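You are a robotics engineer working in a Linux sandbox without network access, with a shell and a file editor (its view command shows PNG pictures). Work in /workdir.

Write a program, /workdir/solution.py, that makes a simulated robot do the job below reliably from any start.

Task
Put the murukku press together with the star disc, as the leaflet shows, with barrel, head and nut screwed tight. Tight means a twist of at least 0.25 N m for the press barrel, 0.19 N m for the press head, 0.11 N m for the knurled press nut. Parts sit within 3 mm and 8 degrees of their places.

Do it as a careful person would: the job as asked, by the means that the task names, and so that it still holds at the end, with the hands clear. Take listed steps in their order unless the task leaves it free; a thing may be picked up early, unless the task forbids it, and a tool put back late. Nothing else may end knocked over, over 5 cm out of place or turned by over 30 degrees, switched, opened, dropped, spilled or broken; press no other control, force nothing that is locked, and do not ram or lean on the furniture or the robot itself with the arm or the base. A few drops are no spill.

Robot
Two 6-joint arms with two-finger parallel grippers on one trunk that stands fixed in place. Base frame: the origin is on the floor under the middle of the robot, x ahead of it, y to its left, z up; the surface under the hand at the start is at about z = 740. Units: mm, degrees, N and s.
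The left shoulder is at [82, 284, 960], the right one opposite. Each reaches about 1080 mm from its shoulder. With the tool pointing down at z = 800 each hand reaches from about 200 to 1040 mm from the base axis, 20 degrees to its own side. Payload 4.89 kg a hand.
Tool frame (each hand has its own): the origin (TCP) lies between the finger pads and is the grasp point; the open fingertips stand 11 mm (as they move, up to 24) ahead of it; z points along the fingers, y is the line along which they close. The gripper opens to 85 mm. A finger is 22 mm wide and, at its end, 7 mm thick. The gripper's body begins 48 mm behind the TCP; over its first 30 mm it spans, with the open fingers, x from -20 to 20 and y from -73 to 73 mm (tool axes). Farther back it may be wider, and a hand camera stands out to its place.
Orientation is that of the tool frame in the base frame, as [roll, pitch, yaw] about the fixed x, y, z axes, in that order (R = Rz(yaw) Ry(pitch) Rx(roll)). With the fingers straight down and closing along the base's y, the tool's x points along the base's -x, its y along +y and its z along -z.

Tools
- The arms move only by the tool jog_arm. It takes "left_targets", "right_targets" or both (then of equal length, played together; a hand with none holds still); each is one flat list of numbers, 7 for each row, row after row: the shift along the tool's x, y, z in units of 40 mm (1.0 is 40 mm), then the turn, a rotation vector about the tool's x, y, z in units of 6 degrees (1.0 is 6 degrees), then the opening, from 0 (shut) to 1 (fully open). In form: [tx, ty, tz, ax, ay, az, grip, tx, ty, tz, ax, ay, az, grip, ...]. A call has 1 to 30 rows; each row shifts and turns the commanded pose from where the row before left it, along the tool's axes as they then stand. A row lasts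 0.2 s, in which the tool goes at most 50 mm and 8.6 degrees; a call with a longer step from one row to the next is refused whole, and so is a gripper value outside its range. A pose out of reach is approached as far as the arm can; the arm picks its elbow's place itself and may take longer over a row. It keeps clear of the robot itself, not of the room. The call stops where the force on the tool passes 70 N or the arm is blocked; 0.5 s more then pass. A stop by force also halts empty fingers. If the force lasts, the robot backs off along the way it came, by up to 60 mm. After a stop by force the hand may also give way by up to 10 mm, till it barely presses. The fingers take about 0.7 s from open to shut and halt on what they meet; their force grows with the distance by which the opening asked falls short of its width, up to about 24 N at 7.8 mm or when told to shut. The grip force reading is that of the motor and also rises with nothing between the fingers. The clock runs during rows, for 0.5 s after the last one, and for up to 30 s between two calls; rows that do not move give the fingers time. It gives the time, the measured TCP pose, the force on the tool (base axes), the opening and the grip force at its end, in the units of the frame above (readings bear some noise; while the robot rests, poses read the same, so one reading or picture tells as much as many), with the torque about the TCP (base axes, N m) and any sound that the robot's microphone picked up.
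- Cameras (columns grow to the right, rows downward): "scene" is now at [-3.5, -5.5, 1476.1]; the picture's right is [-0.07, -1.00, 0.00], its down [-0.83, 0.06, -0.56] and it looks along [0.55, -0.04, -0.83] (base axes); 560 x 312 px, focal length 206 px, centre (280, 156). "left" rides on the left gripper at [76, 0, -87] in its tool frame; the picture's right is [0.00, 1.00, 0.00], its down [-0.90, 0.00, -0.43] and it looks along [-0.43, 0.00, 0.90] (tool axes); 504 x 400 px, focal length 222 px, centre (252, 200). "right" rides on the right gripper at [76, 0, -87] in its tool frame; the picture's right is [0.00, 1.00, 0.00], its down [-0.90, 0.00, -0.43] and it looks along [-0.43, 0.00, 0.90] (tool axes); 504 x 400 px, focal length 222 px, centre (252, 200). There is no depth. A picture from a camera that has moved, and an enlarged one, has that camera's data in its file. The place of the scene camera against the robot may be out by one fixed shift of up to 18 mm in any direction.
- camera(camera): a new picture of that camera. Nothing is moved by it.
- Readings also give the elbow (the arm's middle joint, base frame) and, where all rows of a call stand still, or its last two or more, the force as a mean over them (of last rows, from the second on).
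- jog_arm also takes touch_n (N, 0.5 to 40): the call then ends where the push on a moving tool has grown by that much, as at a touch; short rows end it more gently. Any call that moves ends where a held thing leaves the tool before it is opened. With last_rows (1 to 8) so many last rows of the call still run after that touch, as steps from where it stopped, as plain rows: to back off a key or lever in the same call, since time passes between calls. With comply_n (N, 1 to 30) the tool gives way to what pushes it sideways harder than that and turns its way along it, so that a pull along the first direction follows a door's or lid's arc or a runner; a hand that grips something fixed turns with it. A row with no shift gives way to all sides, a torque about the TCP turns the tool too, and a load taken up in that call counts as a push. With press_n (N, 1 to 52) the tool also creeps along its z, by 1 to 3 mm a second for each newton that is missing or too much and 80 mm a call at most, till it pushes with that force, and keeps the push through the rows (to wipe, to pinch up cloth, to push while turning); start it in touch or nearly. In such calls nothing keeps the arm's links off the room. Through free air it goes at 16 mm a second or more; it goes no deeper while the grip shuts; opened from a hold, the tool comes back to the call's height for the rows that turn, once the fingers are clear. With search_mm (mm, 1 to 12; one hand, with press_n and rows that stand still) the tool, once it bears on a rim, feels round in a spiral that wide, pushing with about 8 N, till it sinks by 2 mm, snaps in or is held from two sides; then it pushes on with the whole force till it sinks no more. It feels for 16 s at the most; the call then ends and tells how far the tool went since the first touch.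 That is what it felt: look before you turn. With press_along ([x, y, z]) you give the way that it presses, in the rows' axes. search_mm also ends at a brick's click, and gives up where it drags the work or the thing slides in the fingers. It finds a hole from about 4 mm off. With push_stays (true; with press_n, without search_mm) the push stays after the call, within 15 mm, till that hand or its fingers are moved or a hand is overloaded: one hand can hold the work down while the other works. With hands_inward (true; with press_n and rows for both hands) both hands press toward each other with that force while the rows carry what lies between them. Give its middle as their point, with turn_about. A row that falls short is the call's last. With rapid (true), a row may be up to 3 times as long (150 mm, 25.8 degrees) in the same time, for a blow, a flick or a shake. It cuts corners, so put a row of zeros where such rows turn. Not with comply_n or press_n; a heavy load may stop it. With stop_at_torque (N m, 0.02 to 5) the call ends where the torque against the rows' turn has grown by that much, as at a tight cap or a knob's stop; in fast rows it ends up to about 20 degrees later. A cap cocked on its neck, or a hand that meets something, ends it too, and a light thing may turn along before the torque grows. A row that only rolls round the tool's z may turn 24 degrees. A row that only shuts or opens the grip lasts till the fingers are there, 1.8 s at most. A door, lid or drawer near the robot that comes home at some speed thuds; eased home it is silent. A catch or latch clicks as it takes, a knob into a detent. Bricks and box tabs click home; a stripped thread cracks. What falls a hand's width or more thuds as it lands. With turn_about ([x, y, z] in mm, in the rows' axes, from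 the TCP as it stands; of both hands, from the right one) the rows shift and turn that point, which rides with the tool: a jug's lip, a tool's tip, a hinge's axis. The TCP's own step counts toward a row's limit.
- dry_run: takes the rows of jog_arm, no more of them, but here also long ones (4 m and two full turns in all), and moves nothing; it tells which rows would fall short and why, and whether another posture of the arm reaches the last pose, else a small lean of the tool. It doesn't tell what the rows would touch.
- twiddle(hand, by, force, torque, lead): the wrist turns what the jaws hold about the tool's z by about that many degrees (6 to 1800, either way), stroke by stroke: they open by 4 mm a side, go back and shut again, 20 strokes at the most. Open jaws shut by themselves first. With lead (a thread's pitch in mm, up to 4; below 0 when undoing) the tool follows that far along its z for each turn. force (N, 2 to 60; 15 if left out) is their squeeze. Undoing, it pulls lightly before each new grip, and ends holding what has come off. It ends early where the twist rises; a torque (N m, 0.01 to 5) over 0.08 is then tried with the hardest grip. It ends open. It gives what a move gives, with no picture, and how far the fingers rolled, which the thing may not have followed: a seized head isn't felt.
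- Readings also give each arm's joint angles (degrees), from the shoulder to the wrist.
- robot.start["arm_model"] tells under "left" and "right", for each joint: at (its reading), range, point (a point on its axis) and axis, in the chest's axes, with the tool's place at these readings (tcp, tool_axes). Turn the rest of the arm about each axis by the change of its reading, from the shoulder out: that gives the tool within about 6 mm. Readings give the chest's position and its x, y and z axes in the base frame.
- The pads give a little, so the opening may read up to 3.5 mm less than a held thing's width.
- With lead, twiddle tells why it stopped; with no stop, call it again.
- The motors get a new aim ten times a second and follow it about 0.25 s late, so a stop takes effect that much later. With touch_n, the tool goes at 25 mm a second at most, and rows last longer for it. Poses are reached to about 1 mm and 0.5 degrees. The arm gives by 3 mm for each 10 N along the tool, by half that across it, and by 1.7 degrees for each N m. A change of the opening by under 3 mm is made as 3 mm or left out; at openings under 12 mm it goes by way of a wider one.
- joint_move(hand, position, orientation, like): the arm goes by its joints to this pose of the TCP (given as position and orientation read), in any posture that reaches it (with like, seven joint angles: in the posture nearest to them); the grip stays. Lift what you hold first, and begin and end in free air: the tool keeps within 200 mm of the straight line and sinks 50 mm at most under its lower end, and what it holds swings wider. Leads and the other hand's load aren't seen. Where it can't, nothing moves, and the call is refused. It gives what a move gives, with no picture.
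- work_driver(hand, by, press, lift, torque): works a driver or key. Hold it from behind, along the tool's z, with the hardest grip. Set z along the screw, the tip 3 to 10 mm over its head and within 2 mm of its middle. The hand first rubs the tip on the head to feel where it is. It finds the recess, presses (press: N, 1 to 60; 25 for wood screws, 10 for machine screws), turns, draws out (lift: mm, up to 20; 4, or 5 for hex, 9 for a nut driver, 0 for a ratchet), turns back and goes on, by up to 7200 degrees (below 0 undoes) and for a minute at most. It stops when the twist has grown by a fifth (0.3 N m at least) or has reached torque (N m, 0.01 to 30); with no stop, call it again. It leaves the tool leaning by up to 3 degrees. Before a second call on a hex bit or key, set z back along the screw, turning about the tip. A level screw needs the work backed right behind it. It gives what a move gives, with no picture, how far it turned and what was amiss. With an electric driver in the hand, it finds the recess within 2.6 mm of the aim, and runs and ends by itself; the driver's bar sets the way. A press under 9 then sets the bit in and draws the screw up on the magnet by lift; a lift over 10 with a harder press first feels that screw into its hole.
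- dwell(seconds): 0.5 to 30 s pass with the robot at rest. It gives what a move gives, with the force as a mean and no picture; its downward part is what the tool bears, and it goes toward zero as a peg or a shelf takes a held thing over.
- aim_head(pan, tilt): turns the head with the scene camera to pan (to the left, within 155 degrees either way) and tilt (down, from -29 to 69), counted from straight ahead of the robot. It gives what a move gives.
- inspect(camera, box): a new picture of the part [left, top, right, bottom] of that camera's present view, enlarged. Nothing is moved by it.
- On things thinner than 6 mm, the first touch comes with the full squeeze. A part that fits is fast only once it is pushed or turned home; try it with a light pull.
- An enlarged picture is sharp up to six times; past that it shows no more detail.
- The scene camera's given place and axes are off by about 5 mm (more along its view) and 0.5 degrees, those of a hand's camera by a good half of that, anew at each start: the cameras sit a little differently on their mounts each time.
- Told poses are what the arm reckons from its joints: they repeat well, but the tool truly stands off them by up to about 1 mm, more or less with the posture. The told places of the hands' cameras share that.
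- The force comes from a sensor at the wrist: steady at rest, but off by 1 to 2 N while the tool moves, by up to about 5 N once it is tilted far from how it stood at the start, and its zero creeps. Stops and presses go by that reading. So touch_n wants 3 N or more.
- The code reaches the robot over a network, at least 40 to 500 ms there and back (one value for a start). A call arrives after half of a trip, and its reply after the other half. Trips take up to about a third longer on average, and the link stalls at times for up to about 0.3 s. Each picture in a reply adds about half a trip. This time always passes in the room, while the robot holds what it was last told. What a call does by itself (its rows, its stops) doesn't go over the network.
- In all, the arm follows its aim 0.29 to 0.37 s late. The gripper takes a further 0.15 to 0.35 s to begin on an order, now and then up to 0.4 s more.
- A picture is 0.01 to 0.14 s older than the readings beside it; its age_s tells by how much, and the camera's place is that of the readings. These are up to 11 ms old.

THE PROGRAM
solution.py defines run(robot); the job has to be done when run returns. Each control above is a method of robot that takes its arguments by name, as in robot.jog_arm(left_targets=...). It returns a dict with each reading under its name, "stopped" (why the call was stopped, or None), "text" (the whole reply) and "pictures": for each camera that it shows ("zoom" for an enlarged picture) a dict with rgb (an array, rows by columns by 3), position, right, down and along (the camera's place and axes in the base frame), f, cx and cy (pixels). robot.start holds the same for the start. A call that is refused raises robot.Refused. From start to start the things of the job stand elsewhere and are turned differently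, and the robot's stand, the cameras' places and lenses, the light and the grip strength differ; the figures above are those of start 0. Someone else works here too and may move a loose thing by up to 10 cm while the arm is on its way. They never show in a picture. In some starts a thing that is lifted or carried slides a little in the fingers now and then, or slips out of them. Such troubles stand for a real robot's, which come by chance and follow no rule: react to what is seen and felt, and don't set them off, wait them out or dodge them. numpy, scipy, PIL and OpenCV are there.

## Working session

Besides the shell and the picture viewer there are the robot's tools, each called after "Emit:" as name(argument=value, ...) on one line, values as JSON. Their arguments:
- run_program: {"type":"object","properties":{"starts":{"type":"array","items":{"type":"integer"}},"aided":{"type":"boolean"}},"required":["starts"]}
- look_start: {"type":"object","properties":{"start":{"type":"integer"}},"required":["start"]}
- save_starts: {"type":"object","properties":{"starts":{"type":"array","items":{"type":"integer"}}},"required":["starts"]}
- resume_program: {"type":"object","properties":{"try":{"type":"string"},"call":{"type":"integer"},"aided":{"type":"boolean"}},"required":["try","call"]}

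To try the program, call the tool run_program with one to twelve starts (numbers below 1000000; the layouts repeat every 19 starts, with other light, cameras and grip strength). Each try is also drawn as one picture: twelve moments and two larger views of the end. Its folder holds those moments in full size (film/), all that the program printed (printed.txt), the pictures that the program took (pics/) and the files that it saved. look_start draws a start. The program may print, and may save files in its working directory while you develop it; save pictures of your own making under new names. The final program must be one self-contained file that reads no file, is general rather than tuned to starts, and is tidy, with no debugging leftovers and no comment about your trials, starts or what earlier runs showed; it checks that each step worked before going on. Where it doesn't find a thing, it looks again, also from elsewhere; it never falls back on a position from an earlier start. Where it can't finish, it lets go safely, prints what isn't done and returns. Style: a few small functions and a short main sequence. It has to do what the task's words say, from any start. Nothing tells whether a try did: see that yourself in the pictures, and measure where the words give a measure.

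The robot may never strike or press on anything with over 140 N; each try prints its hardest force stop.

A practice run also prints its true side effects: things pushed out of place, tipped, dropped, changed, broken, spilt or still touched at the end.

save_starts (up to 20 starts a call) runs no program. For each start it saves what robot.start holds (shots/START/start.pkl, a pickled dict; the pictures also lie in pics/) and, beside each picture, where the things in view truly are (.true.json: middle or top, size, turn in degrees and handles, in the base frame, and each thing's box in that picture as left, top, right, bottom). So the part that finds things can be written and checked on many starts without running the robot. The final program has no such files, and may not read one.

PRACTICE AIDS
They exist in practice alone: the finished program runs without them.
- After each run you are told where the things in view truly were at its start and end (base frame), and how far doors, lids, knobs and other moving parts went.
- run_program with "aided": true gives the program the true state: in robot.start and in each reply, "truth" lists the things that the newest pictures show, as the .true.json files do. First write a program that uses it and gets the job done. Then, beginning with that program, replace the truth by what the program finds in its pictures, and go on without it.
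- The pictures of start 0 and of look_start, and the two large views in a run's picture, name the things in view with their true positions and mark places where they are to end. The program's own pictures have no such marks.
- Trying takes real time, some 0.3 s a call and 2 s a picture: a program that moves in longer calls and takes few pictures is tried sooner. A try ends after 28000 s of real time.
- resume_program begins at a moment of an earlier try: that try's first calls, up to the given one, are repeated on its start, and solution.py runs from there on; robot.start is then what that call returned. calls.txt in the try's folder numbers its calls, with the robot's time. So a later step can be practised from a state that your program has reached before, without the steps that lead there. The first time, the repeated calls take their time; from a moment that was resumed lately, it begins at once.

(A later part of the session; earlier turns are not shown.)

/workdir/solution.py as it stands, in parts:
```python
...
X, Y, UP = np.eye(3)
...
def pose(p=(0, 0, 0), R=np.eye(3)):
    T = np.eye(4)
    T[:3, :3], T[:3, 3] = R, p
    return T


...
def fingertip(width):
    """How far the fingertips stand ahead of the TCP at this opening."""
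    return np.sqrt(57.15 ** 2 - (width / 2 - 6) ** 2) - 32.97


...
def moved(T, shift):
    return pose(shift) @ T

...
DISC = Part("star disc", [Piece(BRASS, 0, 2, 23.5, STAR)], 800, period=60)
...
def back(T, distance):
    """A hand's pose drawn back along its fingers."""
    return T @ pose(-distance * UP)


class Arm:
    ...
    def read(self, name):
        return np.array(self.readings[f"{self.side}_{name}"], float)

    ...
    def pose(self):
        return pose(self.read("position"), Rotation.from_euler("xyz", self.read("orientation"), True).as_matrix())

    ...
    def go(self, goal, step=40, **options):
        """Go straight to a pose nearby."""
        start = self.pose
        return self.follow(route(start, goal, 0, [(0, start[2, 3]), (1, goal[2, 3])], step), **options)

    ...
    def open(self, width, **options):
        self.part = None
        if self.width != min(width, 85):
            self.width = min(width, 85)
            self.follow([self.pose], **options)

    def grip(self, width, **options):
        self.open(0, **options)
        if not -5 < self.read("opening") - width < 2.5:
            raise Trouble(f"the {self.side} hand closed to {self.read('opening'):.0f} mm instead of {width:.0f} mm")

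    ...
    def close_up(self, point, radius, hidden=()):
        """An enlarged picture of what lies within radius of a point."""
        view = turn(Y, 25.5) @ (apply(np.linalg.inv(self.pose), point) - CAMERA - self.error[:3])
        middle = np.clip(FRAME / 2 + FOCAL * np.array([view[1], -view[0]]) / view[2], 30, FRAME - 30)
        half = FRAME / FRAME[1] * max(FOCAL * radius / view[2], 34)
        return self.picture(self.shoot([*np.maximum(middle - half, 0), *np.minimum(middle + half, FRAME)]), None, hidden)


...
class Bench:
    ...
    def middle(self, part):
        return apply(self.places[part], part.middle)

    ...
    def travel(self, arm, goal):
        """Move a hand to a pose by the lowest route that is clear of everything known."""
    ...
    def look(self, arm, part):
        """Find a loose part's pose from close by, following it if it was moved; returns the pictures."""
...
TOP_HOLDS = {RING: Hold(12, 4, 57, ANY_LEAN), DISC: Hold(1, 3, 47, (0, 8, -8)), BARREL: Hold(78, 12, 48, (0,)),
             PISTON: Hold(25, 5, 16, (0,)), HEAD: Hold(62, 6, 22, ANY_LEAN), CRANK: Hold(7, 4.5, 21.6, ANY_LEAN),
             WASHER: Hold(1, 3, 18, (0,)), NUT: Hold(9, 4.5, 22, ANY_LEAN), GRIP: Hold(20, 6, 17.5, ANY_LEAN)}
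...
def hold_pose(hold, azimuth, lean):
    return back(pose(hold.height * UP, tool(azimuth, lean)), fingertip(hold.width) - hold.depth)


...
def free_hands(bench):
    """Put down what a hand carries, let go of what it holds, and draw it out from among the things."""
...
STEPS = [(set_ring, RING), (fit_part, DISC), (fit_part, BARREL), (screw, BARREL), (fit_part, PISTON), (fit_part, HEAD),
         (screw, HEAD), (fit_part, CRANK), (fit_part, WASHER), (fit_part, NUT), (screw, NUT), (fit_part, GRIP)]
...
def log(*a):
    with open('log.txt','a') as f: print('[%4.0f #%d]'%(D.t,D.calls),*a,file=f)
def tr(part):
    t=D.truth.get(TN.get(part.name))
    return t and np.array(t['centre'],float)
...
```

```bash
cd /workdir && cat dev/shapes.py dev/vision.py dev/search.py
```

```text
# ---------------------------------------------------------------- the parts

class Outline:
    """A circle (given its radius) or a polygon round the origin, as evenly spaced points."""

    def __init__(self, shape, spacing):
        if np.isscalar(shape):
            angles = np.linspace(0, 2 * np.pi, 90, endpoint=False)
            shape = shape * np.c_[np.cos(angles), np.sin(angles)]
        corners = np.array([*shape, shape[0]]) @ [1, 1j]
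        run = np.r_[0, np.cumsum(np.abs(np.diff(corners)))]
        at = np.linspace(0, run[-1], max(16, int(run[-1] / spacing)), endpoint=False) + 0.4
        self.points = np.interp(at, run, corners)
        self.along = np.interp(at + 0.3, run, corners) - np.interp(at - 0.3, run, corners)
        self.along /= np.abs(self.along)
        self.size = np.abs(self.points).max()
        order = np.argsort(np.angle(self.points))
        self.polar = np.angle(self.points[order]), np.abs(self.points[order])

    def beyond(self, xy):
        return np.abs(xy) - np.interp(np.angle(xy), *self.polar)


class Piece:
    """An outline drawn up from height low to high, perhaps with a hole through it."""

    def __init__(self, colour, low, high, outer, hole=None, x=0.0, spacing=2.0):
        self.colour, self.low, self.high, self.x, self.spacing = colour, low, high, x, spacing
        self.raised = lambda rise: Piece(colour, low + rise, high + rise, outer, hole, x, spacing)
        self.outer = Outline(outer, spacing)
        self.hole = None if hole is None else Outline(hole, spacing / 1.5)
        rims = [(o, z) for o in (self.outer, self.hole) if o for z in {low, high}]
        self.points = np.vstack([np.c_[o.points.real + x, o.points.imag, 0 * o.points.real + z] for o, z in rims])
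        self.along = np.vstack([np.c_[o.along.real, o.along.imag, 0 * o.along.real] for o, _ in rims])
        face = np.outer(np.arange(1, 0.3, -22 / self.outer.size), self.outer.points[::4]).ravel() + x
        levels = np.linspace(low, high, int(np.ceil((high - low) / 10)) + 1)
        self.cloud = np.array([[p.real, p.imag, z] for p in face for z in levels])

    def sides(self, eye):
        """Points on the side contours, as seen from eye."""
        o = self.outer
        facing = ((eye[0] - self.x + 1j * eye[1] - o.points) / o.along).imag
        i = np.flatnonzero(facing * np.roll(facing, -1) < 0)
        j = (i + 1) % len(facing)
        xy = (o.points[i] * facing[j] - o.points[j] * facing[i]) / (facing[j] - facing[i])
        heights = np.arange(self.low + 1, self.high - 0.9, self.spacing)
        return np.array([[p.real + self.x, p.imag, z] for p in xy for z in heights]).reshape(-1, 3)

    def hides(self, points, eye):
        ray = unit(eye - points)
        bounds = (np.array([[self.low + 0.1], [self.high - 0.1]]) - points[:, 2]) / (ray[:, 2] + 1e-9)
        near, far = np.maximum(bounds.min(0), 0.3), np.minimum(bounds.max(0), 600)
        start, step = points[:, :2] @ [1, 1j] - self.x, ray[:, :2] @ [1, 1j]
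        closest = np.clip(-(start / step).real, near, far)
        xy = start + step * np.array([near, closest, far])
        hidden = (far > near) & (self.outer.beyond(xy).min(0) < -0.3)
        return hidden & (self.hole.beyond(xy).max(0) > 0.3) if self.hole else hidden


class Part:
    """Pieces on a common axis z, with the origin at the middle of the part's foot."""

    def __init__(self, name, pieces, patch, slants=(0,), period=0):
        self.name, self.pieces, self.patch, self.slants, self.period = name, pieces, patch, slants, period
        self.colour, self.cloud = pieces[0].colour, np.vstack([piece.cloud for piece in pieces])
        self.points = np.vstack([piece.points for piece in pieces])
        _, same, count = np.unique(self.points, axis=0, return_inverse=True, return_counts=True)
        self.seamless = count[same.ravel()] == 1
        self.middle = (self.points.min(0) + self.points.max(0)) / 2
        self.size = np.linalg.norm(self.points - self.middle, axis=1).max()

    def edges(self, T, eye, others=()):
        """Visible edge points, their directions (both in the part's frame) and colours."""
        sides = [piece.sides(apply(np.linalg.inv(T), eye)) for piece in self.pieces]
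        points = np.vstack([self.points, *sides])
        along = np.vstack([piece.along for piece in self.pieces] + [UP + 0 * side for side in sides])
        counts = [len(piece.points) for piece in self.pieces] + [len(side) for side in sides]
        colours = np.repeat([piece.colour for piece in self.pieces] * 2, counts)
        seen = np.r_[self.seamless, np.ones(len(points) - len(self.points), bool)]
        for part, place in [(self, T), *others]:
            back = np.linalg.inv(place)
            for piece in part.pieces:
                seen &= ~piece.hides(apply(back @ T, points), apply(back, eye))
        return points[seen], along[seen], colours[seen]


BRASS, RED, PALE = range(3)
STAR = [((9.5, 4.6)[k % 2] * turn(UP, 30 * k)[:2, 0]) for k in range(12)]
ARM = [(59.6, 2.5), (58, 5.6), (55.3, 6.8), (12, 10.8), (-6.5, 10.8), (-9.7, 9.5), (-10.8, 6.5)]
ARM = ARM + [(x, -y) for x, y in reversed(ARM)]

SHEET = [(-155, -210), (155, -210), (155, 210), (-155, 210)]

RING = Part("ring", [Piece(BRASS, 0.4, 3.9, 28.3, 18), Piece(BRASS, 3.9, 17.5, 28.3, 24.5)], 700)
DISC = Part("star disc", [Piece(BRASS, 0, 2, 23.5, STAR)], 800, period=60)
BARREL = Part("barrel", [Piece(PALE, 0, 90, 23.8, 22.7)], 1900, (0, 90))
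PISTON = Part("piston", [Piece(PALE, 1, 18, 20.4), Piece(PALE, 18, 30, 8)], 600, (0, 20))
HEAD = Part("head", [Piece(BRASS, 0, 12, 28.3, 24.5), Piece(BRASS, 12, 16, 28.3), Piece(BRASS, 16, 25, 10.3),
                     Piece(PALE, 25, 62, 6.5), Piece(PALE, 62, 66, 11), Piece(PALE, 66, 77.7, 4.9),
                     Piece(PALE, 77.7, 90, 2.9)], 700, (0, 109))
CRANK = Part("crank", [Piece(PALE, 0, 12, ARM, 5.25), Piece(PALE, 12, 37.7, 3, x=51.7)], 500, period=360)
WASHER = Part("washer", [Piece(PALE, 1.7, 1.7, 9, 3.6, spacing=1.5)], 70)
NUT = Part("nut", [Piece(BRASS, 0.4, 11, 10.9), Piece(BRASS, 15.7, 15.7, 8.4)], 180)
GRIP = Part("grip", [Piece(RED, 0.4, 28, 8.8, 3.5)], 120)
SPARES = [Part("spare disc", [Piece(PALE, 2, 2, 23.5)], 800) for _ in range(2)]
LEAFLET = Part("leaflet", [Piece(PALE, 0, 0, SHEET, spacing=8)], 0, (-59,))

# ---------------------------------------------------------------- seeing

def table_tint(shots):
    """The colour of the table top, which is the commonest one in these pictures."""
    rgb = np.vstack([cv2.GaussianBlur(shot["rgb"], (0, 0), 2)[:300:4, ::4].reshape(-1, 3) for shot in shots]) + 2.0
    blue = np.log(rgb[:, 2] / rgb[:, 0])
    counts, levels = np.histogram(blue, np.arange(-0.35, 0.1, 0.01))
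    commonest = levels[np.convolve(counts, [1, 2, 3, 2, 1], "same").argmax()] + 0.005
    tint = np.median(rgb[np.abs(blue - commonest) < 0.02], axis=0)
    return np.float32(tint / tint.mean())


class Picture:
    """A picture from a hand's camera, reduced to the parts' colours and to its edges."""

    def __init__(self, shot, hand, error, tint, covers):
        self.shot, self.hand, self.covers = shot, hand, covers
        self.rgb = shot["rgb"] / tint
        r, g, b = np.moveaxis(np.log(cv2.GaussianBlur(self.rgb, (0, 0), 1.7) + 3), 2, 0)
        shrink = np.clip((shot["position"][2] - TABLE) / shot["f"] / 8, 0.02, 0.12)
        ground = percentile_filter(cv2.resize(b - r, None, fx=shrink, fy=shrink, interpolation=cv2.INTER_AREA), 70, 15)
        blue = b - r - cv2.resize(np.clip(ground, -0.1, 0), r.shape[::-1])
        pale = np.minimum((blue - 0.03) / 0.05, (g - np.percentile(g, 80) + 1.1) / 0.3)
        self.colours = np.clip([(g - b - 0.4) / 0.2, (r - g - 0.5) / 0.2, pale], 0, 1)
        self.mount(error)

    def mount(self, error):
        """Place the camera, given the error of its mount (shift and turn in the tool's axes)."""
        R, shot = self.hand[:3, :3], self.shot
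        self.eye = shot["position"] + R @ error[:3]
        self.axes = np.array([shot["right"], shot["down"], shot["along"]]) @ turn(R @ error[3:]).T

    def project(self, points):
        """Pixel positions as complex numbers."""
        q = (points - self.eye) @ self.axes.T
        centre = self.shot["cx"] - 0.5 + 1j * (self.shot["cy"] - 0.5)
        return centre + self.shot["f"] * (q[..., 0] + 1j * q[..., 1]) / np.maximum(q[..., 2], 5)

    def scale(self, point):
        return self.shot["f"] / max((point - self.eye) @ self.axes[2], 5)

    def free(self, covers):
        """A mask of the picture without its border and without the hulls of these sets of points."""
        mask = np.pad(np.ones(np.subtract(self.rgb.shape[:2], 4), np.uint8), 2)
        for uv in map(self.project, covers):
            cv2.fillConvexPoly(mask, cv2.convexHull(np.c_[uv.real, uv.imag].astype(np.int32)), 0)
        return mask

    @lru_cache(10)
    def layers(self, blur):
        """Maps of each colour's edges (their doubled direction), of each colour, of any, and of the free view."""
        light = np.log(cv2.GaussianBlur(self.rgb, (0, 0), blur) + 15)
        slope = (cv2.Sobel(light, -1, 1, 0) + 1j * cv2.Sobel(light, -1, 0, 1)) * (blur / 8)
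        around = np.ones((2 * int(2 * blur) + 1,) * 2, np.uint8)
        free = cv2.erode(self.free(self.covers), around)
        brass, red = (cv2.dilate(colour, around) for colour in self.colours[:2])
        common, power = slope.sum(2) / 3, (slope.real ** 2 + slope.imag ** 2).sum(2)
        square, edges = (slope ** 2).sum(2), []
        for gate, shading in zip((brass, red, 1 - 0.7 * np.maximum(brass, red)), (0.2, 0.5, 1.0)):
            shade = 3 * (1 - shading ** 2) * common ** 2
            strength = np.sqrt(np.abs(power - np.abs(shade))) + 1e-6
            edges.append((square - shade) * (free * (0.15 + 0.85 * gate) / strength / (cv2.dilate(strength, around) + 0.03)))
        return np.array([*edges, *self.colours * free, self.colours.max(0) * free, free], np.complex64)

    def patches(self, part, known):
        """The places on the table behind patches of the part's colour and size that no known thing explains."""
        covers = [apply(T, piece.points) for thing, T in known for piece in thing.pieces]
        free = cv2.erode(self.free(self.covers + covers), np.ones((5, 5), np.uint8))
        _, _, stats, middles = cv2.connectedComponentsWithStats(free * (self.colours[part.colour] > 0.5))
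        rays = np.c_[(middles - [self.shot["cx"], self.shot["cy"]]) / self.shot["f"], np.ones(len(middles))] @ self.axes
        depths = (TABLE + 20 - self.eye[2]) / rays[:, 2]
        areas = stats[:, 4] * (depths / self.shot["f"]) ** 2
        spots = self.eye + rays * depths[:, None]
        return spots[(areas > part.patch) & (areas < 12000) & (depths > 0) & in_work_area(spots)]

    def sample(self, blur, layers, uv):
        maps = self.layers(min(1, 1.5, 2.2, 3.2, key=lambda level: abs(level - blur)))
        u = np.clip(np.rint(uv.real).astype(int), 0, maps.shape[2] - 1)
        v = np.clip(np.rint(uv.imag).astype(int), 0, maps.shape[1] - 1)
        return maps[layers, v, u]

    def shows(self, points):
        """The share of these points that lie in the free view."""
        return self.sample(1, -1, self.project(points)).real.mean()

    def outline(self, part, T, others=()):
        """A part's visible edge points, their pixels, their normals in the picture and their colours."""
        points, along, colours = part.edges(T, self.eye, others)
        uv = self.project(apply(T, points))
        normals = 1j * (self.project(apply(T, points + 0.1 * along)) - uv) + 1e-9
        return points, uv, normals / np.abs(normals), colours

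    def silhouette(self, part, T):
        """Points that the part covers, their colours, and points just around these (in the part's frame)."""
        eye = apply(np.linalg.inv(T), self.eye)
        ray = unit(part.middle - eye)
        ticks = np.linspace(-1.4, 1.4, 29) * part.size
        grid = part.middle + box(ticks, ticks, [0]) @ np.linalg.svd([ray])[2][[1, 2, 0]]
        behind = grid + unit(grid - eye) * part.size
        colours = np.full(len(grid), -1)
        for piece in reversed(part.pieces):
            colours[piece.hides(behind, eye)] = piece.colour
        inside = colours >= 0
        around = cv2.dilate(inside.reshape(29, 29).astype(np.uint8), np.ones((5, 5), np.uint8)).ravel() > inside
        return grid[inside], colours[inside], grid[around]


def nudge(T, change, about):
    """T shifted by change[:3] and turned by change[3:] about one of its own points."""
    centre = apply(T, about)
    return pose(centre + change[:3], turn(change[3:])) @ pose(-centre) @ T


def edge_offsets(picture, part, T, reach, others=()):
    """Where the picture's edges lie off the part's outline, within about reach mm."""
    scale = picture.scale(apply(T, part.middle))
    blur, spread = np.clip(reach * scale / 2.5, 1, 3), max(reach * scale, 1.2)
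    points, uv, normals, colours = picture.outline(part, T, others)
    steps = np.linspace(-2.5, 2.5, 21) * spread
    found = picture.sample(blur, colours[:, None], uv[:, None] + normals[:, None] * steps)
    match = np.maximum((found / normals[:, None] ** 2).real, 0)
    weights = match ** 3 * np.exp(-0.5 * (steps / spread) ** 2)
    total = weights.sum(1) + 1e-6
    free = picture.sample(blur, -1, uv).real > 0
    support = (match * np.exp(-0.5 * (steps / spread) ** 2)).max(1)
    return points[free], normals[free], (weights @ steps / total)[free], support[free], scale


def slopes(function, size):
    return np.array([(function(0.01 * step) - function(-0.01 * step)) / 0.02 for step in np.eye(size)]).T


def fit(part, T, pictures, doubt, others=(), reach=2.5, axes=np.eye(3)):
    """Pull a part's pose onto the pictures' edges; returns it with the share of the outline that is borne out.

    doubt holds how far T may be off: shifts along the axes in mm and turns about them in degrees."""
    scaled = np.kron(np.eye(2), axes) / doubt
    first, change, prior = T, np.zeros(6), scaled @ scaled.T
    for reach in np.r_[np.geomspace(reach, 0.4, 9), 0.35, 0.35, 0.35]:
        T, A, b, supports = nudge(first, change, part.middle), prior.copy(), -prior @ change, []
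        for picture in pictures:
            points, normals, offsets, support, scale = edge_offsets(picture, part, T, reach, others)
            J = slopes(lambda d: (picture.project(apply(nudge(first, change + d, part.middle), points)) / normals).real, 6)
            weighted = J.T * support ** 2 / (4 * (reach * scale) ** 2 + 4)
            A, b = A + weighted @ J, b + 1.5 * weighted @ offsets
            supports.append(support)
        change = change + np.linalg.solve(A, b)
    supports = np.concatenate(supports)
    return nudge(first, change, part.middle), supports.sum() / (len(supports) + 10)


def calibrate(part, T, pictures):
    """The error of a hand camera's mount, from pictures of one resting part taken with the hand turned."""
    state = np.zeros(12)
    prior = np.diag(1 / np.square([4, 4, 4, 0.4, 0.4, 0.4, 5, 5, 0.3, 0.3, 0.3, 0.3]))

    def across(picture, points, normals, state):
        picture.mount(state[:6])
        return (picture.project(apply(nudge(T, state[6:], part.middle), points)) / normals).real

    for reach in np.r_[np.geomspace(3, 0.4, 14), [0.35] * 6]:
        A, b = prior.copy(), -prior @ state
        for picture in pictures:
            picture.mount(state[:6])
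            points, normals, offsets, support, scale = edge_offsets(picture, part, nudge(T, state[6:], part.middle), reach)
            J = slopes(lambda d: across(picture, points, normals, state + d), 12)
            weighted = J.T * support ** 2 / (4 * (reach * scale) ** 2 + 4)
            A, b = A + weighted @ J, b + 1.5 * weighted @ offsets
        state = state + np.linalg.solve(A, b)
    return state[:6], nudge(T, state[6:], part.middle)

def rests(part, slant, fineness):
    """The ways a part may lie at this slant, with its middle over the origin and its lowest point at height 0."""
    first, last = (-16, 17) if part is LEAFLET else (0, 360 if slant % 180 else part.period)
    for yaw in np.arange(first, last + 0.1, 80 * fineness / part.size / (np.sin(np.radians(abs(slant))) if slant % 180 else 1)):
        T = pose(R=turn(UP, yaw) @ turn(Y, slant)) @ pose(-part.middle)
        yield pose(-UP * apply(T, part.points)[:, 2].min()) @ T


def some(items, count=50):
    return items[np.linspace(0, len(items) - 1, min(count, len(items))).astype(int)]


def sweep(part, T, pictures, shifts, step):
    """How well the pictures' edges and colours bear out the part at T, moved by each of these small shifts."""
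    sums = np.zeros((3, 2, len(shifts)))
    for picture in pictures:
        points, _, normals, colours = picture.outline(part, T)
        inside, fills, around = picture.silhouette(part, T)
        blur = np.clip(0.55 * step * picture.scale(T[:3, 3]), 1, 4)
        tests = [(points, colours, normals ** 2), (inside, fills + 3, 1 + 0 * fills), (around, [6], [1])]
        for total, (points, layers, expected) in zip(sums, tests):
            uv = picture.project(apply(T, some(points))[:, None] + shifts)
            total[0] += (picture.sample(blur, some(np.c_[layers]), uv) / some(np.c_[expected])).real.mean(0)
            total[1] += picture.sample(blur, -1, uv).real.mean(0)
    edges, inside, around = sums[:, 0] / np.maximum(sums[:, 1], [[0.8], [0.6], [0.1]])
    mirror = part is BARREL and tilt(T) < 45  # standing, it takes on the table's colour
    return np.maximum(edges + 0.1, 0) * np.maximum(2 * edges - 0.25 if mirror else inside - around, 0)


def search(part, pictures, centre, half, step, floors, others=()):
    """The likeliest pose of a part that rests within half of centre, with its merit."""
    ticks, found = np.arange(-half, half + 0.1, step), []
    shifts = box(ticks, ticks, floors)
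    for slant in part.slants:
        for rest in rests(part, slant, step):
            T = moved(rest, [*centre[:2], floors[0]])
            scores = sweep(part, T, pictures, shifts - UP * floors[0], step)
            found.append((scores.max(), moved(T, shifts[scores.argmax()] - UP * floors[0])))
    found = [T for score, T in sorted(found, key=lambda item: -item[0])[:25] if score > 0.08]
    fits = [fit(part, T, pictures, [4, 4, 4, 5, 5, 5], others, 3)[0]
            for T in apart(found, lambda T: apply(T, part.size * (X if part is CRANK else UP)), 8)[:3]]
    fits = [T for T in fits if floors[0] - 9 < apply(T, part.points)[:, 2].min() < floors[-1] + 9]
    return max([(0, None)] + [(merit(part, T, pictures), T) for T in fits], key=lambda item: item[0])


def apart(items, place, gap):
    """The items without those that lie within gap of an earlier one."""
    kept = []
    for item in items:
        if all(np.linalg.norm(place(item) - place(other)) > gap for other in kept):
            kept.append(item)
    return kept


def merit(part, T, pictures):
    return sweep(part, T, pictures, np.zeros((1, 3)), 1)[0]


def level(part, T):
    """The same pose, but a round part turned about its axis so that its y is level."""
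    if part.period:
        return T
    return pose(T[:3, 3], turn(UP, bearing(T[:3, 2])) @ turn(Y, tilt(T)))


def finds(part, pictures, known, last):
    """The poses that a part may have behind the patches which no known thing explains, with their merits."""
    spots = [spot for picture in pictures for spot in picture.patches(part, known)]
    areas = [(spot, 0.7 * part.size + 8) for spot in apart(spots, lambda spot: spot, 0.3 * part.size + 5)]
    for spot, half in areas + ([(last[:3, 3], 110)] if part is BARREL and last is not None else []):
        room = spot + part.size * box(*[np.linspace(-1, 1, 5)] * 2, [0])
        seeing = sorted(pictures, key=lambda picture: -picture.shows(room) - 0.2 * picture.scale(spot))
        seeing = [picture for picture in apart(seeing, lambda picture: picture.eye, 10)[:2] if picture.shows(room) > 0.4]
        step = np.clip(part.size / 10, 1.5, 4)
        floors = np.arange(0, 12.1, 2 * step)
        floors += (POST if part in (DISC, WASHER, *SPARES) else (TABLE + BOARD) / 2) - floors.mean()
        score, T = search(part, seeing, spot, half, step, floors)
        if score > 0.1 and in_work_area(T[:3, 3]):
            yield score * (0.4 + 0.3 * len(seeing)), T
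```

```bash
cd /workdir && cat dev/debug.py build.sh res.sh dev/sub.py dev/ld.py; ls runs/035_start22; cut -c1-260 runs/035_start22/log.txt | head -120
```

```text
# DEBUG
import pickle, sys, time, os
cv2.setNumThreads(1)
np.set_printoptions(precision=1, suppress=True, linewidth=200)
TN={'ring':'press ring','star disc':'star disc','barrel':'press barrel','piston':'press piston','head':'press head','crank':'press crank','washer':'press washer','nut':'knurled press nut','grip':'crank grip'}
ALL=[*LOOSE,LEAFLET]
class D: truth={}; t=0; calls=0; n=0; bench=None; step=''; RESUME=None; STOP=None
def log(*a):
    with open('log.txt','a') as f: print('[%4.0f #%d]'%(D.t,D.calls),*a,file=f)
def tr(part):
    t=D.truth.get(TN.get(part.name))
    return t and np.array(t['centre'],float)
def err(part,T):
    c=tr(part)
    return '' if c is None else 'est-true %s tilt %.1f/%s'%(apply(T,part.middle)-c,tilt(T),D.truth[TN[part.name]]['tilt'])
_call=Arm.call
def call(a,name,**k):
    D.calls+=1; r=_call(a,name,**k); D.t=r.get('time',D.t)
    for t in r.get('truth') or []:
        o=D.truth.get(t['name'])
        if o and t['name'] not in [TN.get(p.name) for p in D.bench.fitted+[x.part for x in D.bench.arms if x.part]] and t['name']!='towel' and np.linalg.norm(np.subtract(o['centre'],t['centre']))>4: log('   MOVED',t['name'],o['centre'],'->',t['centre'],'tilt',t['tilt'])
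        D.truth[t['name']]=t
    if name=='jog_arm':
        opts={x:v for x,v in k.items() if 'targets' not in x}
        extra=' | '.join(l for l in r['text'].split('\n') if l and 'joints allow' not in l and not l.startswith(('right_','left_','chest','head pan','time','stopped','truth')))[:150]
        if r['stopped'] or extra or 'press_n' in opts or 'stop_at_torque' in opts:
            log('     jog',a.side[0],sys._getframe(3).f_code.co_name,*opts.values(),a.read('position'),'F',a.read('contact_force'),'Tz %.2f'%a.read('ft_torque')[2],'op',a.read('opening'),'q7 %.0f'%a.read('joint angles')[6],'STOP '+r['stopped'][11:70] if r['stopped'] else '',extra)
    return r
Arm.call=call
def overlay(p,part,T,others=()):
    im=p.shot['rgb'][...,::-1].astype(np.float32)/255; im=(np.clip(im/np.percentile(im,99),0,1)**.7*255).astype(np.uint8)
    fr=p.layers(1)[-1].real<.5; im[fr,0]=np.minimum(255,im[fr,0].astype(int)+50)
    for q in p.outline(part,T,others)[1]:
        if abs(q)<3000: cv2.circle(im,(int(q.real*8),int(q.imag*8)),8,(0,255,0),-1,cv2.LINE_AA,3)
    return im
def keep(tag,part,T0,T,pictures,args=(),others=()):
    D.n+=1; os.makedirs('dbg',exist_ok=True); name='dbg/%03d_%s_%s'%(D.n,tag,part.name.replace(' ',''))
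    cv2.imwrite(name+'.jpg',np.hstack([overlay(p,part,T,others) for p in pictures]))
    ps=[(dict(p.shot,rgb=cv2.imencode('.jpg',p.shot['rgb'],[1,97])[1]),p.hand,p.covers,p.eye,p.axes,(p.shot['rgb']/(p.rgb+1e-6)).reshape(-1,3).max(0)) for p in pictures]
    b=D.bench
    pickle.dump(dict(tag=tag,part=part.name,T0=T0,T=T,pics=ps,args=args,others=[(o.name,U) for o,U in others],truth=D.truth,step=D.step,fitted=[(p.name,b.places[p]) for p in b.fitted]),open(name+'.pkl','wb'))
    return D.n
_fit=fit
def fit(part,T,pictures,doubt,others=(),reach=2.5,axes=np.eye(3)):
    R,s=_fit(part,T,pictures,doubt,others,reach,axes); who=sys._getframe(1).f_code.co_name
    if who not in ('<listcomp>','search','still_there','<genexpr>'):
        n=keep(who,part,T,R,pictures,(doubt,reach,axes),others)
        e=err(part,R) if part.name!='press' else '' if tr(RING) is None else 'est-true %s'%(R[:2,3]-tr([p for p in (RING,BARREL,HEAD) if p in D.bench.fitted][-1])[:2])
        log('   fit%d'%n,who,part.name,'sup %.2f'%s,'shift',apply(R,part.middle)-apply(T,part.middle),'turn %.1f'%np.linalg.norm(rotvec(R[:3,:3]@T[:3,:3].T)),e)
    return R,s
_search=search
def search(part,pictures,*a):
    s,T=_search(part,pictures,*a); who=sys._getframe(1).f_code.co_name
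    if who!='finds':
        n=keep(who,part,pose(np.r_[a[0],0][:3]),pose() if T is None else T,pictures,a[1:4]); log('   search%d'%n,who,part.name,'%.2f'%s,'' if T is None else '%s %s'%(apply(T,part.middle),err(part,T)))
    return s,T
_cal=calibrate
def calibrate(part,T,pictures):
    e,R=_cal(part,T,pictures); n=keep('calib',part,T,R,pictures); log('   calib%d'%n,e[:3],np.round(e[3:],2).tolist(),[round(float(merit(part,R,[p])),2) for p in pictures],err(part,R)); return e,R
def wrap(owner,name,after=None):
    f=globals()[name] if owner is None else getattr(owner,name)
    def g(*a,**k):
        if not after: log(' ',name,*[x.name if isinstance(x,Part) else x.side for x in a if isinstance(x,(Part,Arm))])
        r=f(*a,**k)
        if after: after(r,*a)
        return r
    g.__name__=name
    globals().__setitem__(name,g) if owner is None else setattr(owner,name,g)
for n in ('pick','insert','sits','steady','run_in','tighten','set_down','calibrate_hand','turn_over'): wrap(None,n)
wrap(Bench,'survey')
def updated(r,b,views,least):
    s=' '.join('%s:%s'%(p.name[:2],'-' if p not in b.places else '%.0f'%np.linalg.norm(b.middle(p)-tr(p)) if tr(p) is not None else '%d,%d'%tuple(b.middle(p)[:2])) for p in ALL if p not in b.fitted)
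    log('   update',s)
wrap(Bench,'update',updated)
def chosen(r,b,arm,*a):
    if len(a)>3 or arm.part: T=r[0]; log('   choose',T[:3,3],'az %.0f lean %.0f'%(bearing(T[:3,0]),np.degrees(np.arccos(-T[2,2]*.99999))*np.sign(T[2,0])))
wrap(Bench,'choose',chosen)
wrap(Arm,'grip',lambda r,a,w:log('     grip',a.side[0],a.read('position'),'op',a.read('opening'),'f',a.read('grip_force'),'F',a.read('contact_force')))
_tw=Arm.twist; D.tw=[]
wrap(Arm,'twist',lambda r,a,p:D.tw.append('%.2f'%r))
wrap(None,'insert',lambda r,*a:log('   height %.1f'%r[0]))
wrap(Arm,'open',lambda r,a,w:D.tw and (log('     twists',*D.tw),D.tw.clear()) or a.width and sys._getframe(2).f_code.co_name=='release' and log('     let go',a.side[0],a.read('position'),'op',a.read('opening')))
_print=print
def print(*a,**k):
    if 'file' not in k: log('!!!',*a)
    _print(*a,**k)
_attempt=attempt
def attempt(b,step,part,*a):
    D.bench=b; D.step=step.__name__+' '+part.name; k=STEPS.index((step,part)) if (step,part) in STEPS else 99
    if D.RESUME:
        S=pickle.load(open(D.RESUME,'rb'))
        if k<S['k']: return True
        D.RESUME=None; b.places={ALL[i]:T for i,T in S['places'].items()}; b.fitted=[ALL[i] for i in S['fitted']]; b.site=S['site']; b.worker=b.arms[S['worker']]; D.calls=S['calls']
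        for x,v in zip(b.arms,S['arms']): x.error,x.tint,x.width=v
    if D.STOP is not None and D.STOP<k<99: return False
    log('STEP',k,D.step,'cpu %.0f'%time.process_time())
    pickle.dump(dict(k=k,calls=D.calls,places={ALL.index(p):T for p,T in b.places.items()},fitted=[ALL.index(p) for p in b.fitted],site=b.site,worker=int(getattr(b,'worker',0) is b.arms[1]),arms=[(x.error,x.tint,x.width) for x in b.arms]),open('state%d.pkl'%k,'wb'))
    r=_attempt(b,step,part,*a)
    if tr(RING) is not None: log('  truth',' '.join('%s %s t%s'%(p.name[:2],tr(p)-tr(RING)*[1,1,0]-TABLE*UP-[0,0,p.middle[2]],D.truth[TN[p.name]]['tilt']) for p in b.fitted[-2:] if tr(p) is not None))
    return r
#!/bin/bash
cd /workdir/dev; cat geo.py shapes.py vision.py search.py arm.py bench.py hands.py steps.py > ../solution.py
for f in "$@"; do cat $f.py >> ../solution.py; done; python -m pyflakes ../solution.py 2>/dev/null; wc -l ../solution.py
#!/bin/bash
# res.sh run k [stop] : debug build that resumes from state k of a run
./build.sh debug; echo "D.RESUME='/workdir/runs/$1/state$2.pkl'; D.STOP=${3:-None}" >> solution.py
python3 -c "import pickle;print('calls',pickle.load(open('/workdir/runs/$1/state$2.pkl','rb'))['calls'])"
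def sub(f,a,b):
    f='/workdir/dev/'+f+'.py'; s=open(f).read(); assert s.count(a)==1,(f,a,s.count(a)); open(f,'w').write(s.replace(a,b))
def between(f,a,b,new):
    f='/workdir/dev/'+f+'.py'; s=open(f).read(); i=s.index(a); j=s.index(b,i+1) if b else len(s); open(f,'w').write(s[:i]+new+s[j:])
import pickle,sys,glob,numpy as np,cv2
src=''.join(open(f'/workdir/dev/{f}.py').read() for f in 'geo shapes vision search arm bench hands steps'.split())
exec(src)
np.set_printoptions(precision=1, suppress=True, linewidth=200)
PARTS={p.name:p for p in [*LOOSE,LEAFLET]}
def load(f):
    d=pickle.load(open(f,'rb')); ps=[]
    for shot,hand,covers,eye,axes,tint in d['pics']:
        p=Picture(dict(shot,rgb=cv2.imdecode(shot['rgb'],1)),hand,np.zeros(6),np.float32(tint),covers); p.eye,p.axes=eye,axes; ps.append(p)
    d['pics']=ps; d['others']=[(PARTS[n],T) for n,T in d['others']]
    return d
import json,os
LAY=pickle.load(open('/workdir/dev/layouts.pkl','rb'))
def shot(run,n):
    f=glob.glob(f'/workdir/runs/{run}/pics/{n:03d}_*.json')[0]; s={k:np.array(v) for k,v in json.load(open(f)).items()}
    s['rgb']=cv2.imread(f[:-4]+'png')[...,::-1].copy()
    R=np.c_[-s['down'],s['right'],s['along']]@turn(Y,25.5)
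    return s,pose(s['position']-R@CAMERA,R)
def pic(run,n,tint=None,error=np.zeros(6)):
    s,hand=shot(run,n); return Picture(s,hand,error,table_tint([s]) if tint is None else tint,list(apply(hand,box_points(hand_boxes(85)[:4]))))
def calls(run): return [int(os.path.basename(f)[:3]) for f in sorted(glob.glob(f'/workdir/runs/{run}/pics/*.json'))]
def survey_views(run):
    ns=[n for n in calls(run) if n][:16]; out=[]
    for part in (ns[:8],ns[8:]):
        t=table_tint([shot(run,n)[0] for n in part]); out.append([pic(run,n,t) for n in part])
    return out
def wide_of(run,p):
    for n in calls(run):
        j=json.load(open(glob.glob(f'/workdir/runs/{run}/pics/{n:03d}_*.json')[0]))
        if n and j['f']<240 and np.abs(np.array(j['position'])-p.shot['position']).max()<.15:
            q=pic(run,n,np.float32((p.shot['rgb']/(p.rgb+1e-6)).reshape(-1,3).max(0))); q.eye,q.axes=p.eye,p.axes; return q
calls.txt
dbg
film
film.png
log.txt
pics
printed.txt
solution.py
state1.pkl
state99.pkl
[   0 #83] STEP 1 fit_part star disc cpu 0
[   0 #83]   pick left star disc
[ 158 #91]    update st:1 he:6 ba:3 sp:343,274 sp:344,95 pi:1 cr:3 nu:468,-354 gr:3 wa:4 le:705,151
[ 164 #99]    update st:2 he:6 ba:3 sp:343,274 sp:344,95 pi:0 cr:3 nu:468,-354 gr:3 wa:3 le:705,151
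[ 164 #99]    search1 look star disc 0.68 [395.2  91.8 750.1] est-true [-0.8  0.8  1.1] tilt 1.3/0
[ 164 #103]    choose [394.9  91.6 768.5] az 175 lean -1
[ 168 #106]    fit2 pick star disc sup 0.65 shift [ 0.   0.  -0.1] turn 0.2 est-true [-0.7  0.8  1. ] tilt 1.1/0
[ 168 #106]    fit3 pick star disc sup 0.61 shift [ 0.1  0.1 -0.2] turn 0.1 est-true [-0.7  0.9  0.8] tilt 1.1/0
[ 175 #109]    MOVED star disc [396.0, 91.0, 749.0] -> [397.0, 107.0, 749.0] tilt 0
[ 175 #109] !!! fit_part (star disc): the left hand closed to 0 mm instead of 47 mm
[ 177 #110]    MOVED star disc [397.0, 107.0, 749.0] -> [396.0, 98.0, 749.0] tilt 0
[ 177 #110]      let go l [395.8  90.9 774.5] op 16.0
[ 184 #118]    search4 find_press press 0.68 [473.8 -63.9 748.7] 
[ 184 #118]   pick left star disc
[ 189 #126]    update st:1 he:6 ba:3 sp:343,274 sp:344,95 pi:0 cr:3 nu:468,-354 gr:3 wa:1 le:705,151
[ 189 #126]    search5 look star disc 0.70 [395.7  98.8 749.4] est-true [-0.3  0.8  0.4] tilt 2.0/0
[ 189 #130]    choose [395.   98.7 767.8] az 176 lean -2
[ 193 #133]    fit6 pick star disc sup 0.65 shift [-0.  -0.   0.1] turn 0.3 est-true [-0.3  0.8  0.5] tilt 1.7/0
[ 193 #133]    fit7 pick star disc sup 0.62 shift [ 0.1 -0.1 -0. ] turn 0.2 est-true [-0.3  0.7  0.5] tilt 1.6/0
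[ 201 #136]    MOVED star disc [396.0, 98.0, 749.0] -> [398.0, 108.0, 749.0] tilt 0
[ 201 #136] !!! fit_part (star disc): the left hand closed to 0 mm instead of 47 mm
[ 203 #137]    MOVED star disc [398.0, 108.0, 749.0] -> [397.0, 99.0, 749.0] tilt 0
[ 203 #137]      let go l [395.5  98.1 774.6] op 16.0
[ 210 #145]    search8 find_press press 0.71 [473.6 -63.9 749. ] 
[ 210 #145]   pick left star disc
[ 215 #153]    update st:1 he:6 ba:3 sp:343,274 sp:344,95 pi:0 cr:3 nu:468,-354 gr:3 wa:1 le:705,151
[ 215 #153]    search9 look star disc 0.72 [396.3  99.5 749.7] est-true [-0.7  0.5  0.7] tilt 1.4/0
[ 215 #157]    choose [395.9  99.5 768.2] az 175 lean -1
[ 219 #160]    fit10 pick star disc sup 0.66 shift [0. 0. 0.] turn 0.3 est-true [-0.7  0.6  0.7] tilt 1.3/0
[ 219 #160]    fit11 pick star disc sup 0.62 shift [ 0.1  0.1 -0.1] turn 0.2 est-true [-0.6  0.7  0.7] tilt 1.2/0
[ 229 #163] !!! fit_part (star disc): the left hand closed to 0 mm instead of 47 mm
[ 231 #164]    MOVED star disc [397.0, 101.0, 749.0] -> [398.0, 106.0, 749.0] tilt 0
[ 231 #164]      let go l [396.8  99.2 774.5] op 16.0
[ 238 #172]    search12 find_press press 0.67 [473.9 -64.  748.5] 
[ 238 #172]   pick left star disc
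[ 243 #180]    update st:1 he:6 ba:3 sp:343,274 sp:344,95 pi:1 cr:3 nu:468,-354 gr:3 wa:2 le:705,151
[ 243 #180]    search13 look star disc 0.71 [397.1 106.2 749.6] est-true [-0.9  0.2  0.6] tilt 1.7/0
[ 243 #184]    choose [396.5 106.  768. ] az -170 lean -2
[ 248 #187]    fit14 pick star disc sup 0.64 shift [-0.   0.   0.1] turn 0.5 est-true [-1.   0.2  0.6] tilt 1.4/0
[ 248 #187]    fit15 pick star disc sup 0.61 shift [0.  0.1 0. ] turn 0.3 est-true [-0.9  0.3  0.7] tilt 1.2/0
[ 255 #190] !!! fit_part (star disc): the left hand closed to 0 mm instead of 47 mm
[ 257 #191]      let go l [397.1 105.7 774.4] op 16.0
[ 264 #199]    search16 find_press press 0.66 [473.7 -63.9 749. ] 
[ 264 #199]   pick left star disc
[ 269 #207]    update st:1 he:6 ba:3 sp:343,274 sp:344,95 pi:1 cr:3 nu:468,-354 gr:3 wa:2 le:705,151
[ 269 #207]    search17 look star disc 0.78 [397.3 106.8 750.5] est-true [-0.7 -0.2  1.5] tilt 0.5/0
[ 269 #211]    choose [397.2 106.7 768.9] az 176 lean -1
[ 273 #214]    fit18 pick star disc sup 0.65 shift [ 0.   0.1 -0.4] turn 0.2 est-true [-0.7 -0.2  1.1] tilt 0.4/0
[ 273 #214]    fit19 pick star disc sup 0.61 shift [ 0.   0.1 -0.3] turn 0.1 est-true [-0.6 -0.1  0.8] tilt 0.4/0
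[ 281 #217] !!! fit_part (star disc): the left hand closed to 0 mm instead of 47 mm
[ 281 #217]   truth ri [0.  0.  0.1] t0
[ 281 #217] STEP 99 withdraw ring cpu 13
[ 282 #218]      let go l [397.5 106.2 774.3] op 16.0
[ 286 #221]   truth ri [0.  0.  0.1] t0
[ 286 #221] !!! Not done: fit_part (star disc), fit_part (barrel), screw (barrel), fit_part (piston), fit_part (head), screw (head), fit_part (crank), fit_part (washer), fit_part (nut), screw (nut), fit_part (grip)
```

```bash
cd /workdir && cat dev/x1.py; cat > dev/x2.py <<'EOF'
def fit_part(bench, part):
    arm = bench.arms[0]
    for spare, mode in (7,'press3'), (7,'plain'), (16,'press3'), (7,'press8'):
        free_hands(bench)
        pictures = bench.look(arm, part)
        T = pose(bench.middle(part) - UP)
        hand = T @ hold_pose(TOP_HOLDS[part], 180, 0)
        arm.open(47 + spare)
        bench.travel(arm, back(hand, 20))
        arm.go(back(hand, 6), 3, touch_n=4)
        s = arm.go(back(hand, -8), 1, touch_n=3)
        log('touch', s, arm.read('position'), arm.read('contact_force'), arm.read('opening'), 'formula tip', arm.pose[2,3]-fingertip(arm.read('opening')))
        try:
            if mode=='plain': arm.grip(47)
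            else: arm.grip(47, press_n=int(mode[5:]))
            arm.go(moved(arm.pose, 30*UP), 10)
            arm.close_up(arm.pose[:3,3]-20*UP, 50)
            log(mode, spare, 'lifted', tr(DISC), arm.read('opening'), arm.read('position'))
            arm.go(moved(arm.pose, -40*UP), 2, touch_n=3)
            arm.open(60)
        except Trouble as t:
            log(mode, spare, t)
        arm.go(back(arm.pose, 40), 10)
STEPS[1]=(fit_part,DISC)
EOF
./res.sh 034_start22 1 1; cat dev/x2.py >> solution.py
```

```text
def load(robot,f):
    b=Bench(robot); D.bench=b
    S=pickle.load(open('/workdir/runs/'+f,'rb'))
    b.places={ALL[i]:T for i,T in S['places'].items()}; b.fitted=[ALL[i] for i in S['fitted']]; b.site=S['site']; b.worker=b.arms[S['worker']]
    for x,v in zip(b.arms,S['arms']): x.error,x.tint,x.width=v
    return b
def run(robot):
    b=load(robot,'030_start0/state3.pkl'); a,o=b.arms; a.width=o.width=0; site=a.pose[:3,3].copy()
    def T(tag):
        t1=_tw(a,site),_tw(o,site); a.shoot([200,150,300,250]); 
        _print(tag,'q7 %.1f'%a.read('joint angles')[6],'tw %.2f %.2f'%t1,'later %.2f'%_tw(a,site),'op',a.read('opening'),o.read('opening'),'yaw',[D.truth[TN[p.name]]['yaw'] for p in (RING,BARREL)])
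    T('start')
    for i in range(14): a.roll(3,1.5); T('+')
    for i in range(3): r=a.call('dwell',seconds=1); _print('dwell',r['left_ft_torque'],r['right_ft_torque'],r['right_contact_force'])
    a.open(64); T('open')
    for i in range(6): r=a.call('dwell',seconds=1); _print('dwell',r['left_ft_torque'],r['right_ft_torque'],r['right_contact_force'])
    a.grip(48); T('grip')
    for i in range(12): a.roll(-2,1); T('-')
1309 ../solution.py
calls 83
```

Emit:
resume_program(try="034_start22", call=117, aided=true)

```text
start 22: the program ran to its end; ended at 298 s after 135 calls; force stops 0; side effects: none; picture: runs/036_start22/film.png
truly, at the start (base frame, mm): press ring middle [479.0, -92.0, 749.0], turned 150.0 degrees; star disc middle [345.0, 185.0, 758.0], turned 90.0 degrees; press piston middle [428.0, 32.0, 760.0], turned 134.0 degrees; press crank middle [373.0, -491.0, 759.0], turned 27.0 degrees; press washer middle [435.0, 135.0, 757.0], turned 90.0 degrees; crank grip middle [436.0, -480.0, 754.0], turned 106.0 degrees; press barrel middle [522.0, 244.0, 772.0], turned 136.0 degrees; press head middle [243.0, 66.0, 761.0], turned 99.0 degrees; towel middle [698.0, -264.0, 763.0], its own corners [[757.0, -281.0, 741.0], [728.0, -358.0, 741.0], [728.0, -348.0, 750.0], [732.0, -147.0, 741.0]], 23% lying open; murukku press leaflet middle [731.0, 146.0, 873.0], turned -98.0 degrees; press disc board middle [430.0, 185.0, 748.0], turned -90.0 degrees; sieve disc middle [345.0, 95.0, 758.0], turned 90.0 degrees; ribbon disc middle [345.0, 275.0, 758.0], turned 90.0 degrees; press crank board middle [409.0, -368.0, 744.0], turned -95.0 degrees
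truly, at the end (base frame, mm): press ring middle [475.0, -64.0, 749.0], turned 135.0 degrees; star disc middle [396.0, 98.0, 749.0], turned 84.0 degrees; press piston middle [428.0, 31.0, 760.0], turned 134.0 degrees; press crank middle [373.0, -491.0, 759.0], turned 27.0 degrees; press washer middle [435.0, 135.0, 757.0], turned 90.0 degrees; crank grip middle [436.0, -480.0, 754.0], turned 106.0 degrees; press barrel middle [522.0, 244.0, 772.0], turned 136.0 degrees; press head middle [243.0, 67.0, 761.0], turned 98.0 degrees; knurled press nut middle [468.0, -353.0, 757.0], turned -82.0 degrees; press crank board middle [409.0, -368.0, 744.0], turned -95.0 degrees; press disc board middle [430.0, 185.0, 748.0], turned -90.0 degrees; ribbon disc middle [345.0, 275.0, 758.0], turned 90.0 degrees; sieve disc middle [345.0, 95.0, 758.0], turned 90.0 degrees; towel middle [698.0, -264.0, 763.0], its own corners [[757.0, -281.0, 741.0], [728.0, -358.0, 741.0], [728.0, -348.0, 750.0], [732.0, -147.0, 741.0]], 23% lying open; murukku press leaflet middle [731.0, 146.0, 873.0], turned -98.0 degrees
fit_part (star disc): the left arm was stopped: stopped in row 3 (left hand): the held thing left the tool; the commanded pose is now the measured one
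fit_part (star disc): the left arm was stopped: stopped in row 3 (left hand): the held thing left the tool; the commanded pose is now the measured one
fit_part (star disc): the left arm was stopped: stopped in row 3 (left hand): the held thing left the tool; the commanded pose is now the measured one
fit_part (star disc): the left arm was stopped: stopped in row 2 (left hand): the held thing left the tool; the commanded pose is now the measured one
fit_part (star disc): the left arm was stopped: stopped in row 3 (left hand): the held thing left the tool; the commanded pose is now the measured one
Not done: fit_part (star disc), fit_part (barrel), screw (barrel), fit_part (piston), fit_part (head), screw (head), fit_part (crank), fit_part (washer), fit_part (nut), screw (nut), fit_part (grip)
```

```bash
cd /workdir && grep -v "update\|search" runs/036_start22/log.txt | cut -c1-240 | head -40
```

```text
[   0 #83] STEP 1 fit_part star disc cpu 0
[ 172 #103]      jog l fit_part 3 [395.   91.5 768.1] F [-0.3 -0.2  0.6] Tz 0.02 op 54.0 q7 28 STOP row 9 (left hand): the force on the tool changed by as much 
[ 172 #103] touch stopped in row 9 (left hand): the force on the tool changed by as much as was asked; the commanded pose now lies on the row's line, as far along as the tool got [395.   91.5 768.1] [-0.3 -0.2  0.6] 54.0 formula tip 747.918
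[ 173 #104]    MOVED star disc [396.0, 91.0, 749.0] -> [396.0, 80.0, 749.0] tilt 0
[ 173 #104]      jog l g 3 [395.4  91.3 774.1] F [-0.5  0.  -0.3] Tz 0.01 op 0.0 q7 28 STOP row 1 (left hand): the held thing left the tool; the comman 
[ 173 #104] press3 7 the left hand closed to 0 mm instead of 47 mm
[ 177 #106]      let go l [395.4  91.3 814.6] op 16.0
[ 191 #120]      jog l fit_part 3 [395.1  79.8 768.3] F [-0.1 -0.2  0.6] Tz 0.01 op 54.0 q7 29 STOP row 8 (left hand): the force on the tool changed by as much 
[ 191 #120] touch stopped in row 8 (left hand): the force on the tool changed by as much as was asked; the commanded pose now lies on the row's line, as far along as the tool got [395.1  79.8 768.3] [-0.1 -0.2  0.6] 54.0 formula tip 748.118
[ 193 #121] plain 7 the left hand closed to 0 mm instead of 47 mm
[ 194 #122]      jog l fit_part [394.7  79.6 795.7] F [-0.6  0.2 -1.1] Tz 0.01 op 0.0 q7 29 STOP row 3 (left hand): the held thing left the tool; the comman 
[ 194 #122] !!! fit_part (star disc): the left arm was stopped: stopped in row 3 (left hand): the held thing left the tool; the commanded pose is now the measured one
[ 196 #123]      let go l [394.4  79.7 796.2] op 16.0
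[ 216 #143]      jog l fit_part 3 [395.5  79.2 767.9] F [-0.1  0.1  0.2] Tz 0.03 op 54.3 q7 30 STOP row 8 (left hand): the force on the tool changed by as much 
[ 216 #143] touch stopped in row 8 (left hand): the force on the tool changed by as much as was asked; the commanded pose now lies on the row's line, as far along as the tool got [395.5  79.2 767.9] [-0.1  0.1  0.2] 54.3 formula tip 747.777
[ 218 #144]      jog l g 3 [395.1  79.  773.9] F [-1.   0.3  5.9] Tz 0.02 op 0.0 q7 29  
[ 218 #144] press3 7 the left hand closed to 0 mm instead of 47 mm
[ 219 #145]      jog l fit_part [395.   79.1 790. ] F [ 0.3 -0.2 -0.4] Tz 0.00 op 0.0 q7 29 STOP row 3 (left hand): the held thing left the tool; the comman 
[ 219 #145] !!! fit_part (star disc): the left arm was stopped: stopped in row 3 (left hand): the held thing left the tool; the commanded pose is now the measured one
[ 220 #146]      let go l [395.1  79.1 790. ] op 16.0
[ 240 #166]      jog l fit_part 3 [395.3  81.3 768.3] F [-0.3  0.   0.5] Tz 0.02 op 54.3 q7 29 STOP row 10 (left hand): the force on the tool changed by as muc 
[ 240 #166] touch stopped in row 10 (left hand): the force on the tool changed by as much as was asked; the commanded pose now lies on the row's line, as far along as the tool got [395.3  81.3 768.3] [-0.3  0.   0.5] 54.3 formula tip 748.17
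[ 243 #167]    MOVED star disc [396.0, 81.0, 749.0] -> [396.0, 86.0, 749.0] tilt 0
[ 243 #167]      jog l g 3 [394.9  81.9 773.9] F [-0.8  0.2  3.2] Tz 0.00 op 0.0 q7 29  
[ 243 #167] press3 7 the left hand closed to 0 mm instead of 47 mm
[ 244 #168]      jog l fit_part [395.1  82.  789.9] F [-0.2  0.1 -0.4] Tz 0.02 op 0.0 q7 29 STOP row 3 (left hand): the held thing left the tool; the comman 
[ 244 #168] !!! fit_part (star disc): the left arm was stopped: stopped in row 3 (left hand): the held thing left the tool; the commanded pose is now the measured one
[ 245 #169]      let go l [395.2  82.  789.9] op 16.0
[ 265 #189]      jog l fit_part 3 [395.4  86.2 768.5] F [-0.4 -0.4  0.9] Tz 0.03 op 54.0 q7 28 STOP row 8 (left hand): the force on the tool changed by as much 
[ 265 #189] touch stopped in row 8 (left hand): the force on the tool changed by as much as was asked; the commanded pose now lies on the row's line, as far along as the tool got [395.4  86.2 768.5] [-0.4 -0.4  0.9] 54.0 formula tip 748.318
[ 267 #190]    MOVED star disc [396.0, 86.0, 749.0] -> [396.0, 96.0, 749.0] tilt 0
[ 267 #190]      jog l g 3 [395.4  86.2 774. ] F [ 0.1 -0.8 -0.2] Tz 0.01 op 0.0 q7 28 STOP row 1 (left hand): the held thing left the tool; the comman 
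[ 267 #190] press3 7 the left hand closed to 0 mm instead of 47 mm
[ 268 #191]      jog l fit_part [395.3  86.1 784.2] F [-0.8  0.4 -0.4] Tz 0.01 op 0.0 q7 28 STOP row 2 (left hand): the held thing left the tool; the comman 
[ 268 #191] !!! fit_part (star disc): the left arm was stopped: stopped in row 2 (left hand): the held thing left the tool; the commanded pose is now the measured one
[ 269 #192]      let go l [395.3  86.1 784.6] op 16.0
[ 289 #212]      jog l fit_part 3 [395.8  96.3 768.1] F [-0.3 -0.2  0.1] Tz 0.02 op 54.0 q7 28 STOP row 10 (left hand): the force on the tool changed by as muc 
[ 289 #212] touch stopped in row 10 (left hand): the force on the tool changed by as much as was asked; the commanded pose now lies on the row's line, as far along as the tool got [395.8  96.3 768.1] [-0.3 -0.2  0.1] 54.0 formula tip 747.91
[ 291 #213]      jog l g 3 [396.2  96.1 773.8] F [-0.1  0.8  2.5] Tz 0.00 op 0.0 q7 27  
[ 291 #213] press3 7 the left hand closed to 0 mm instead of 47 mm
```

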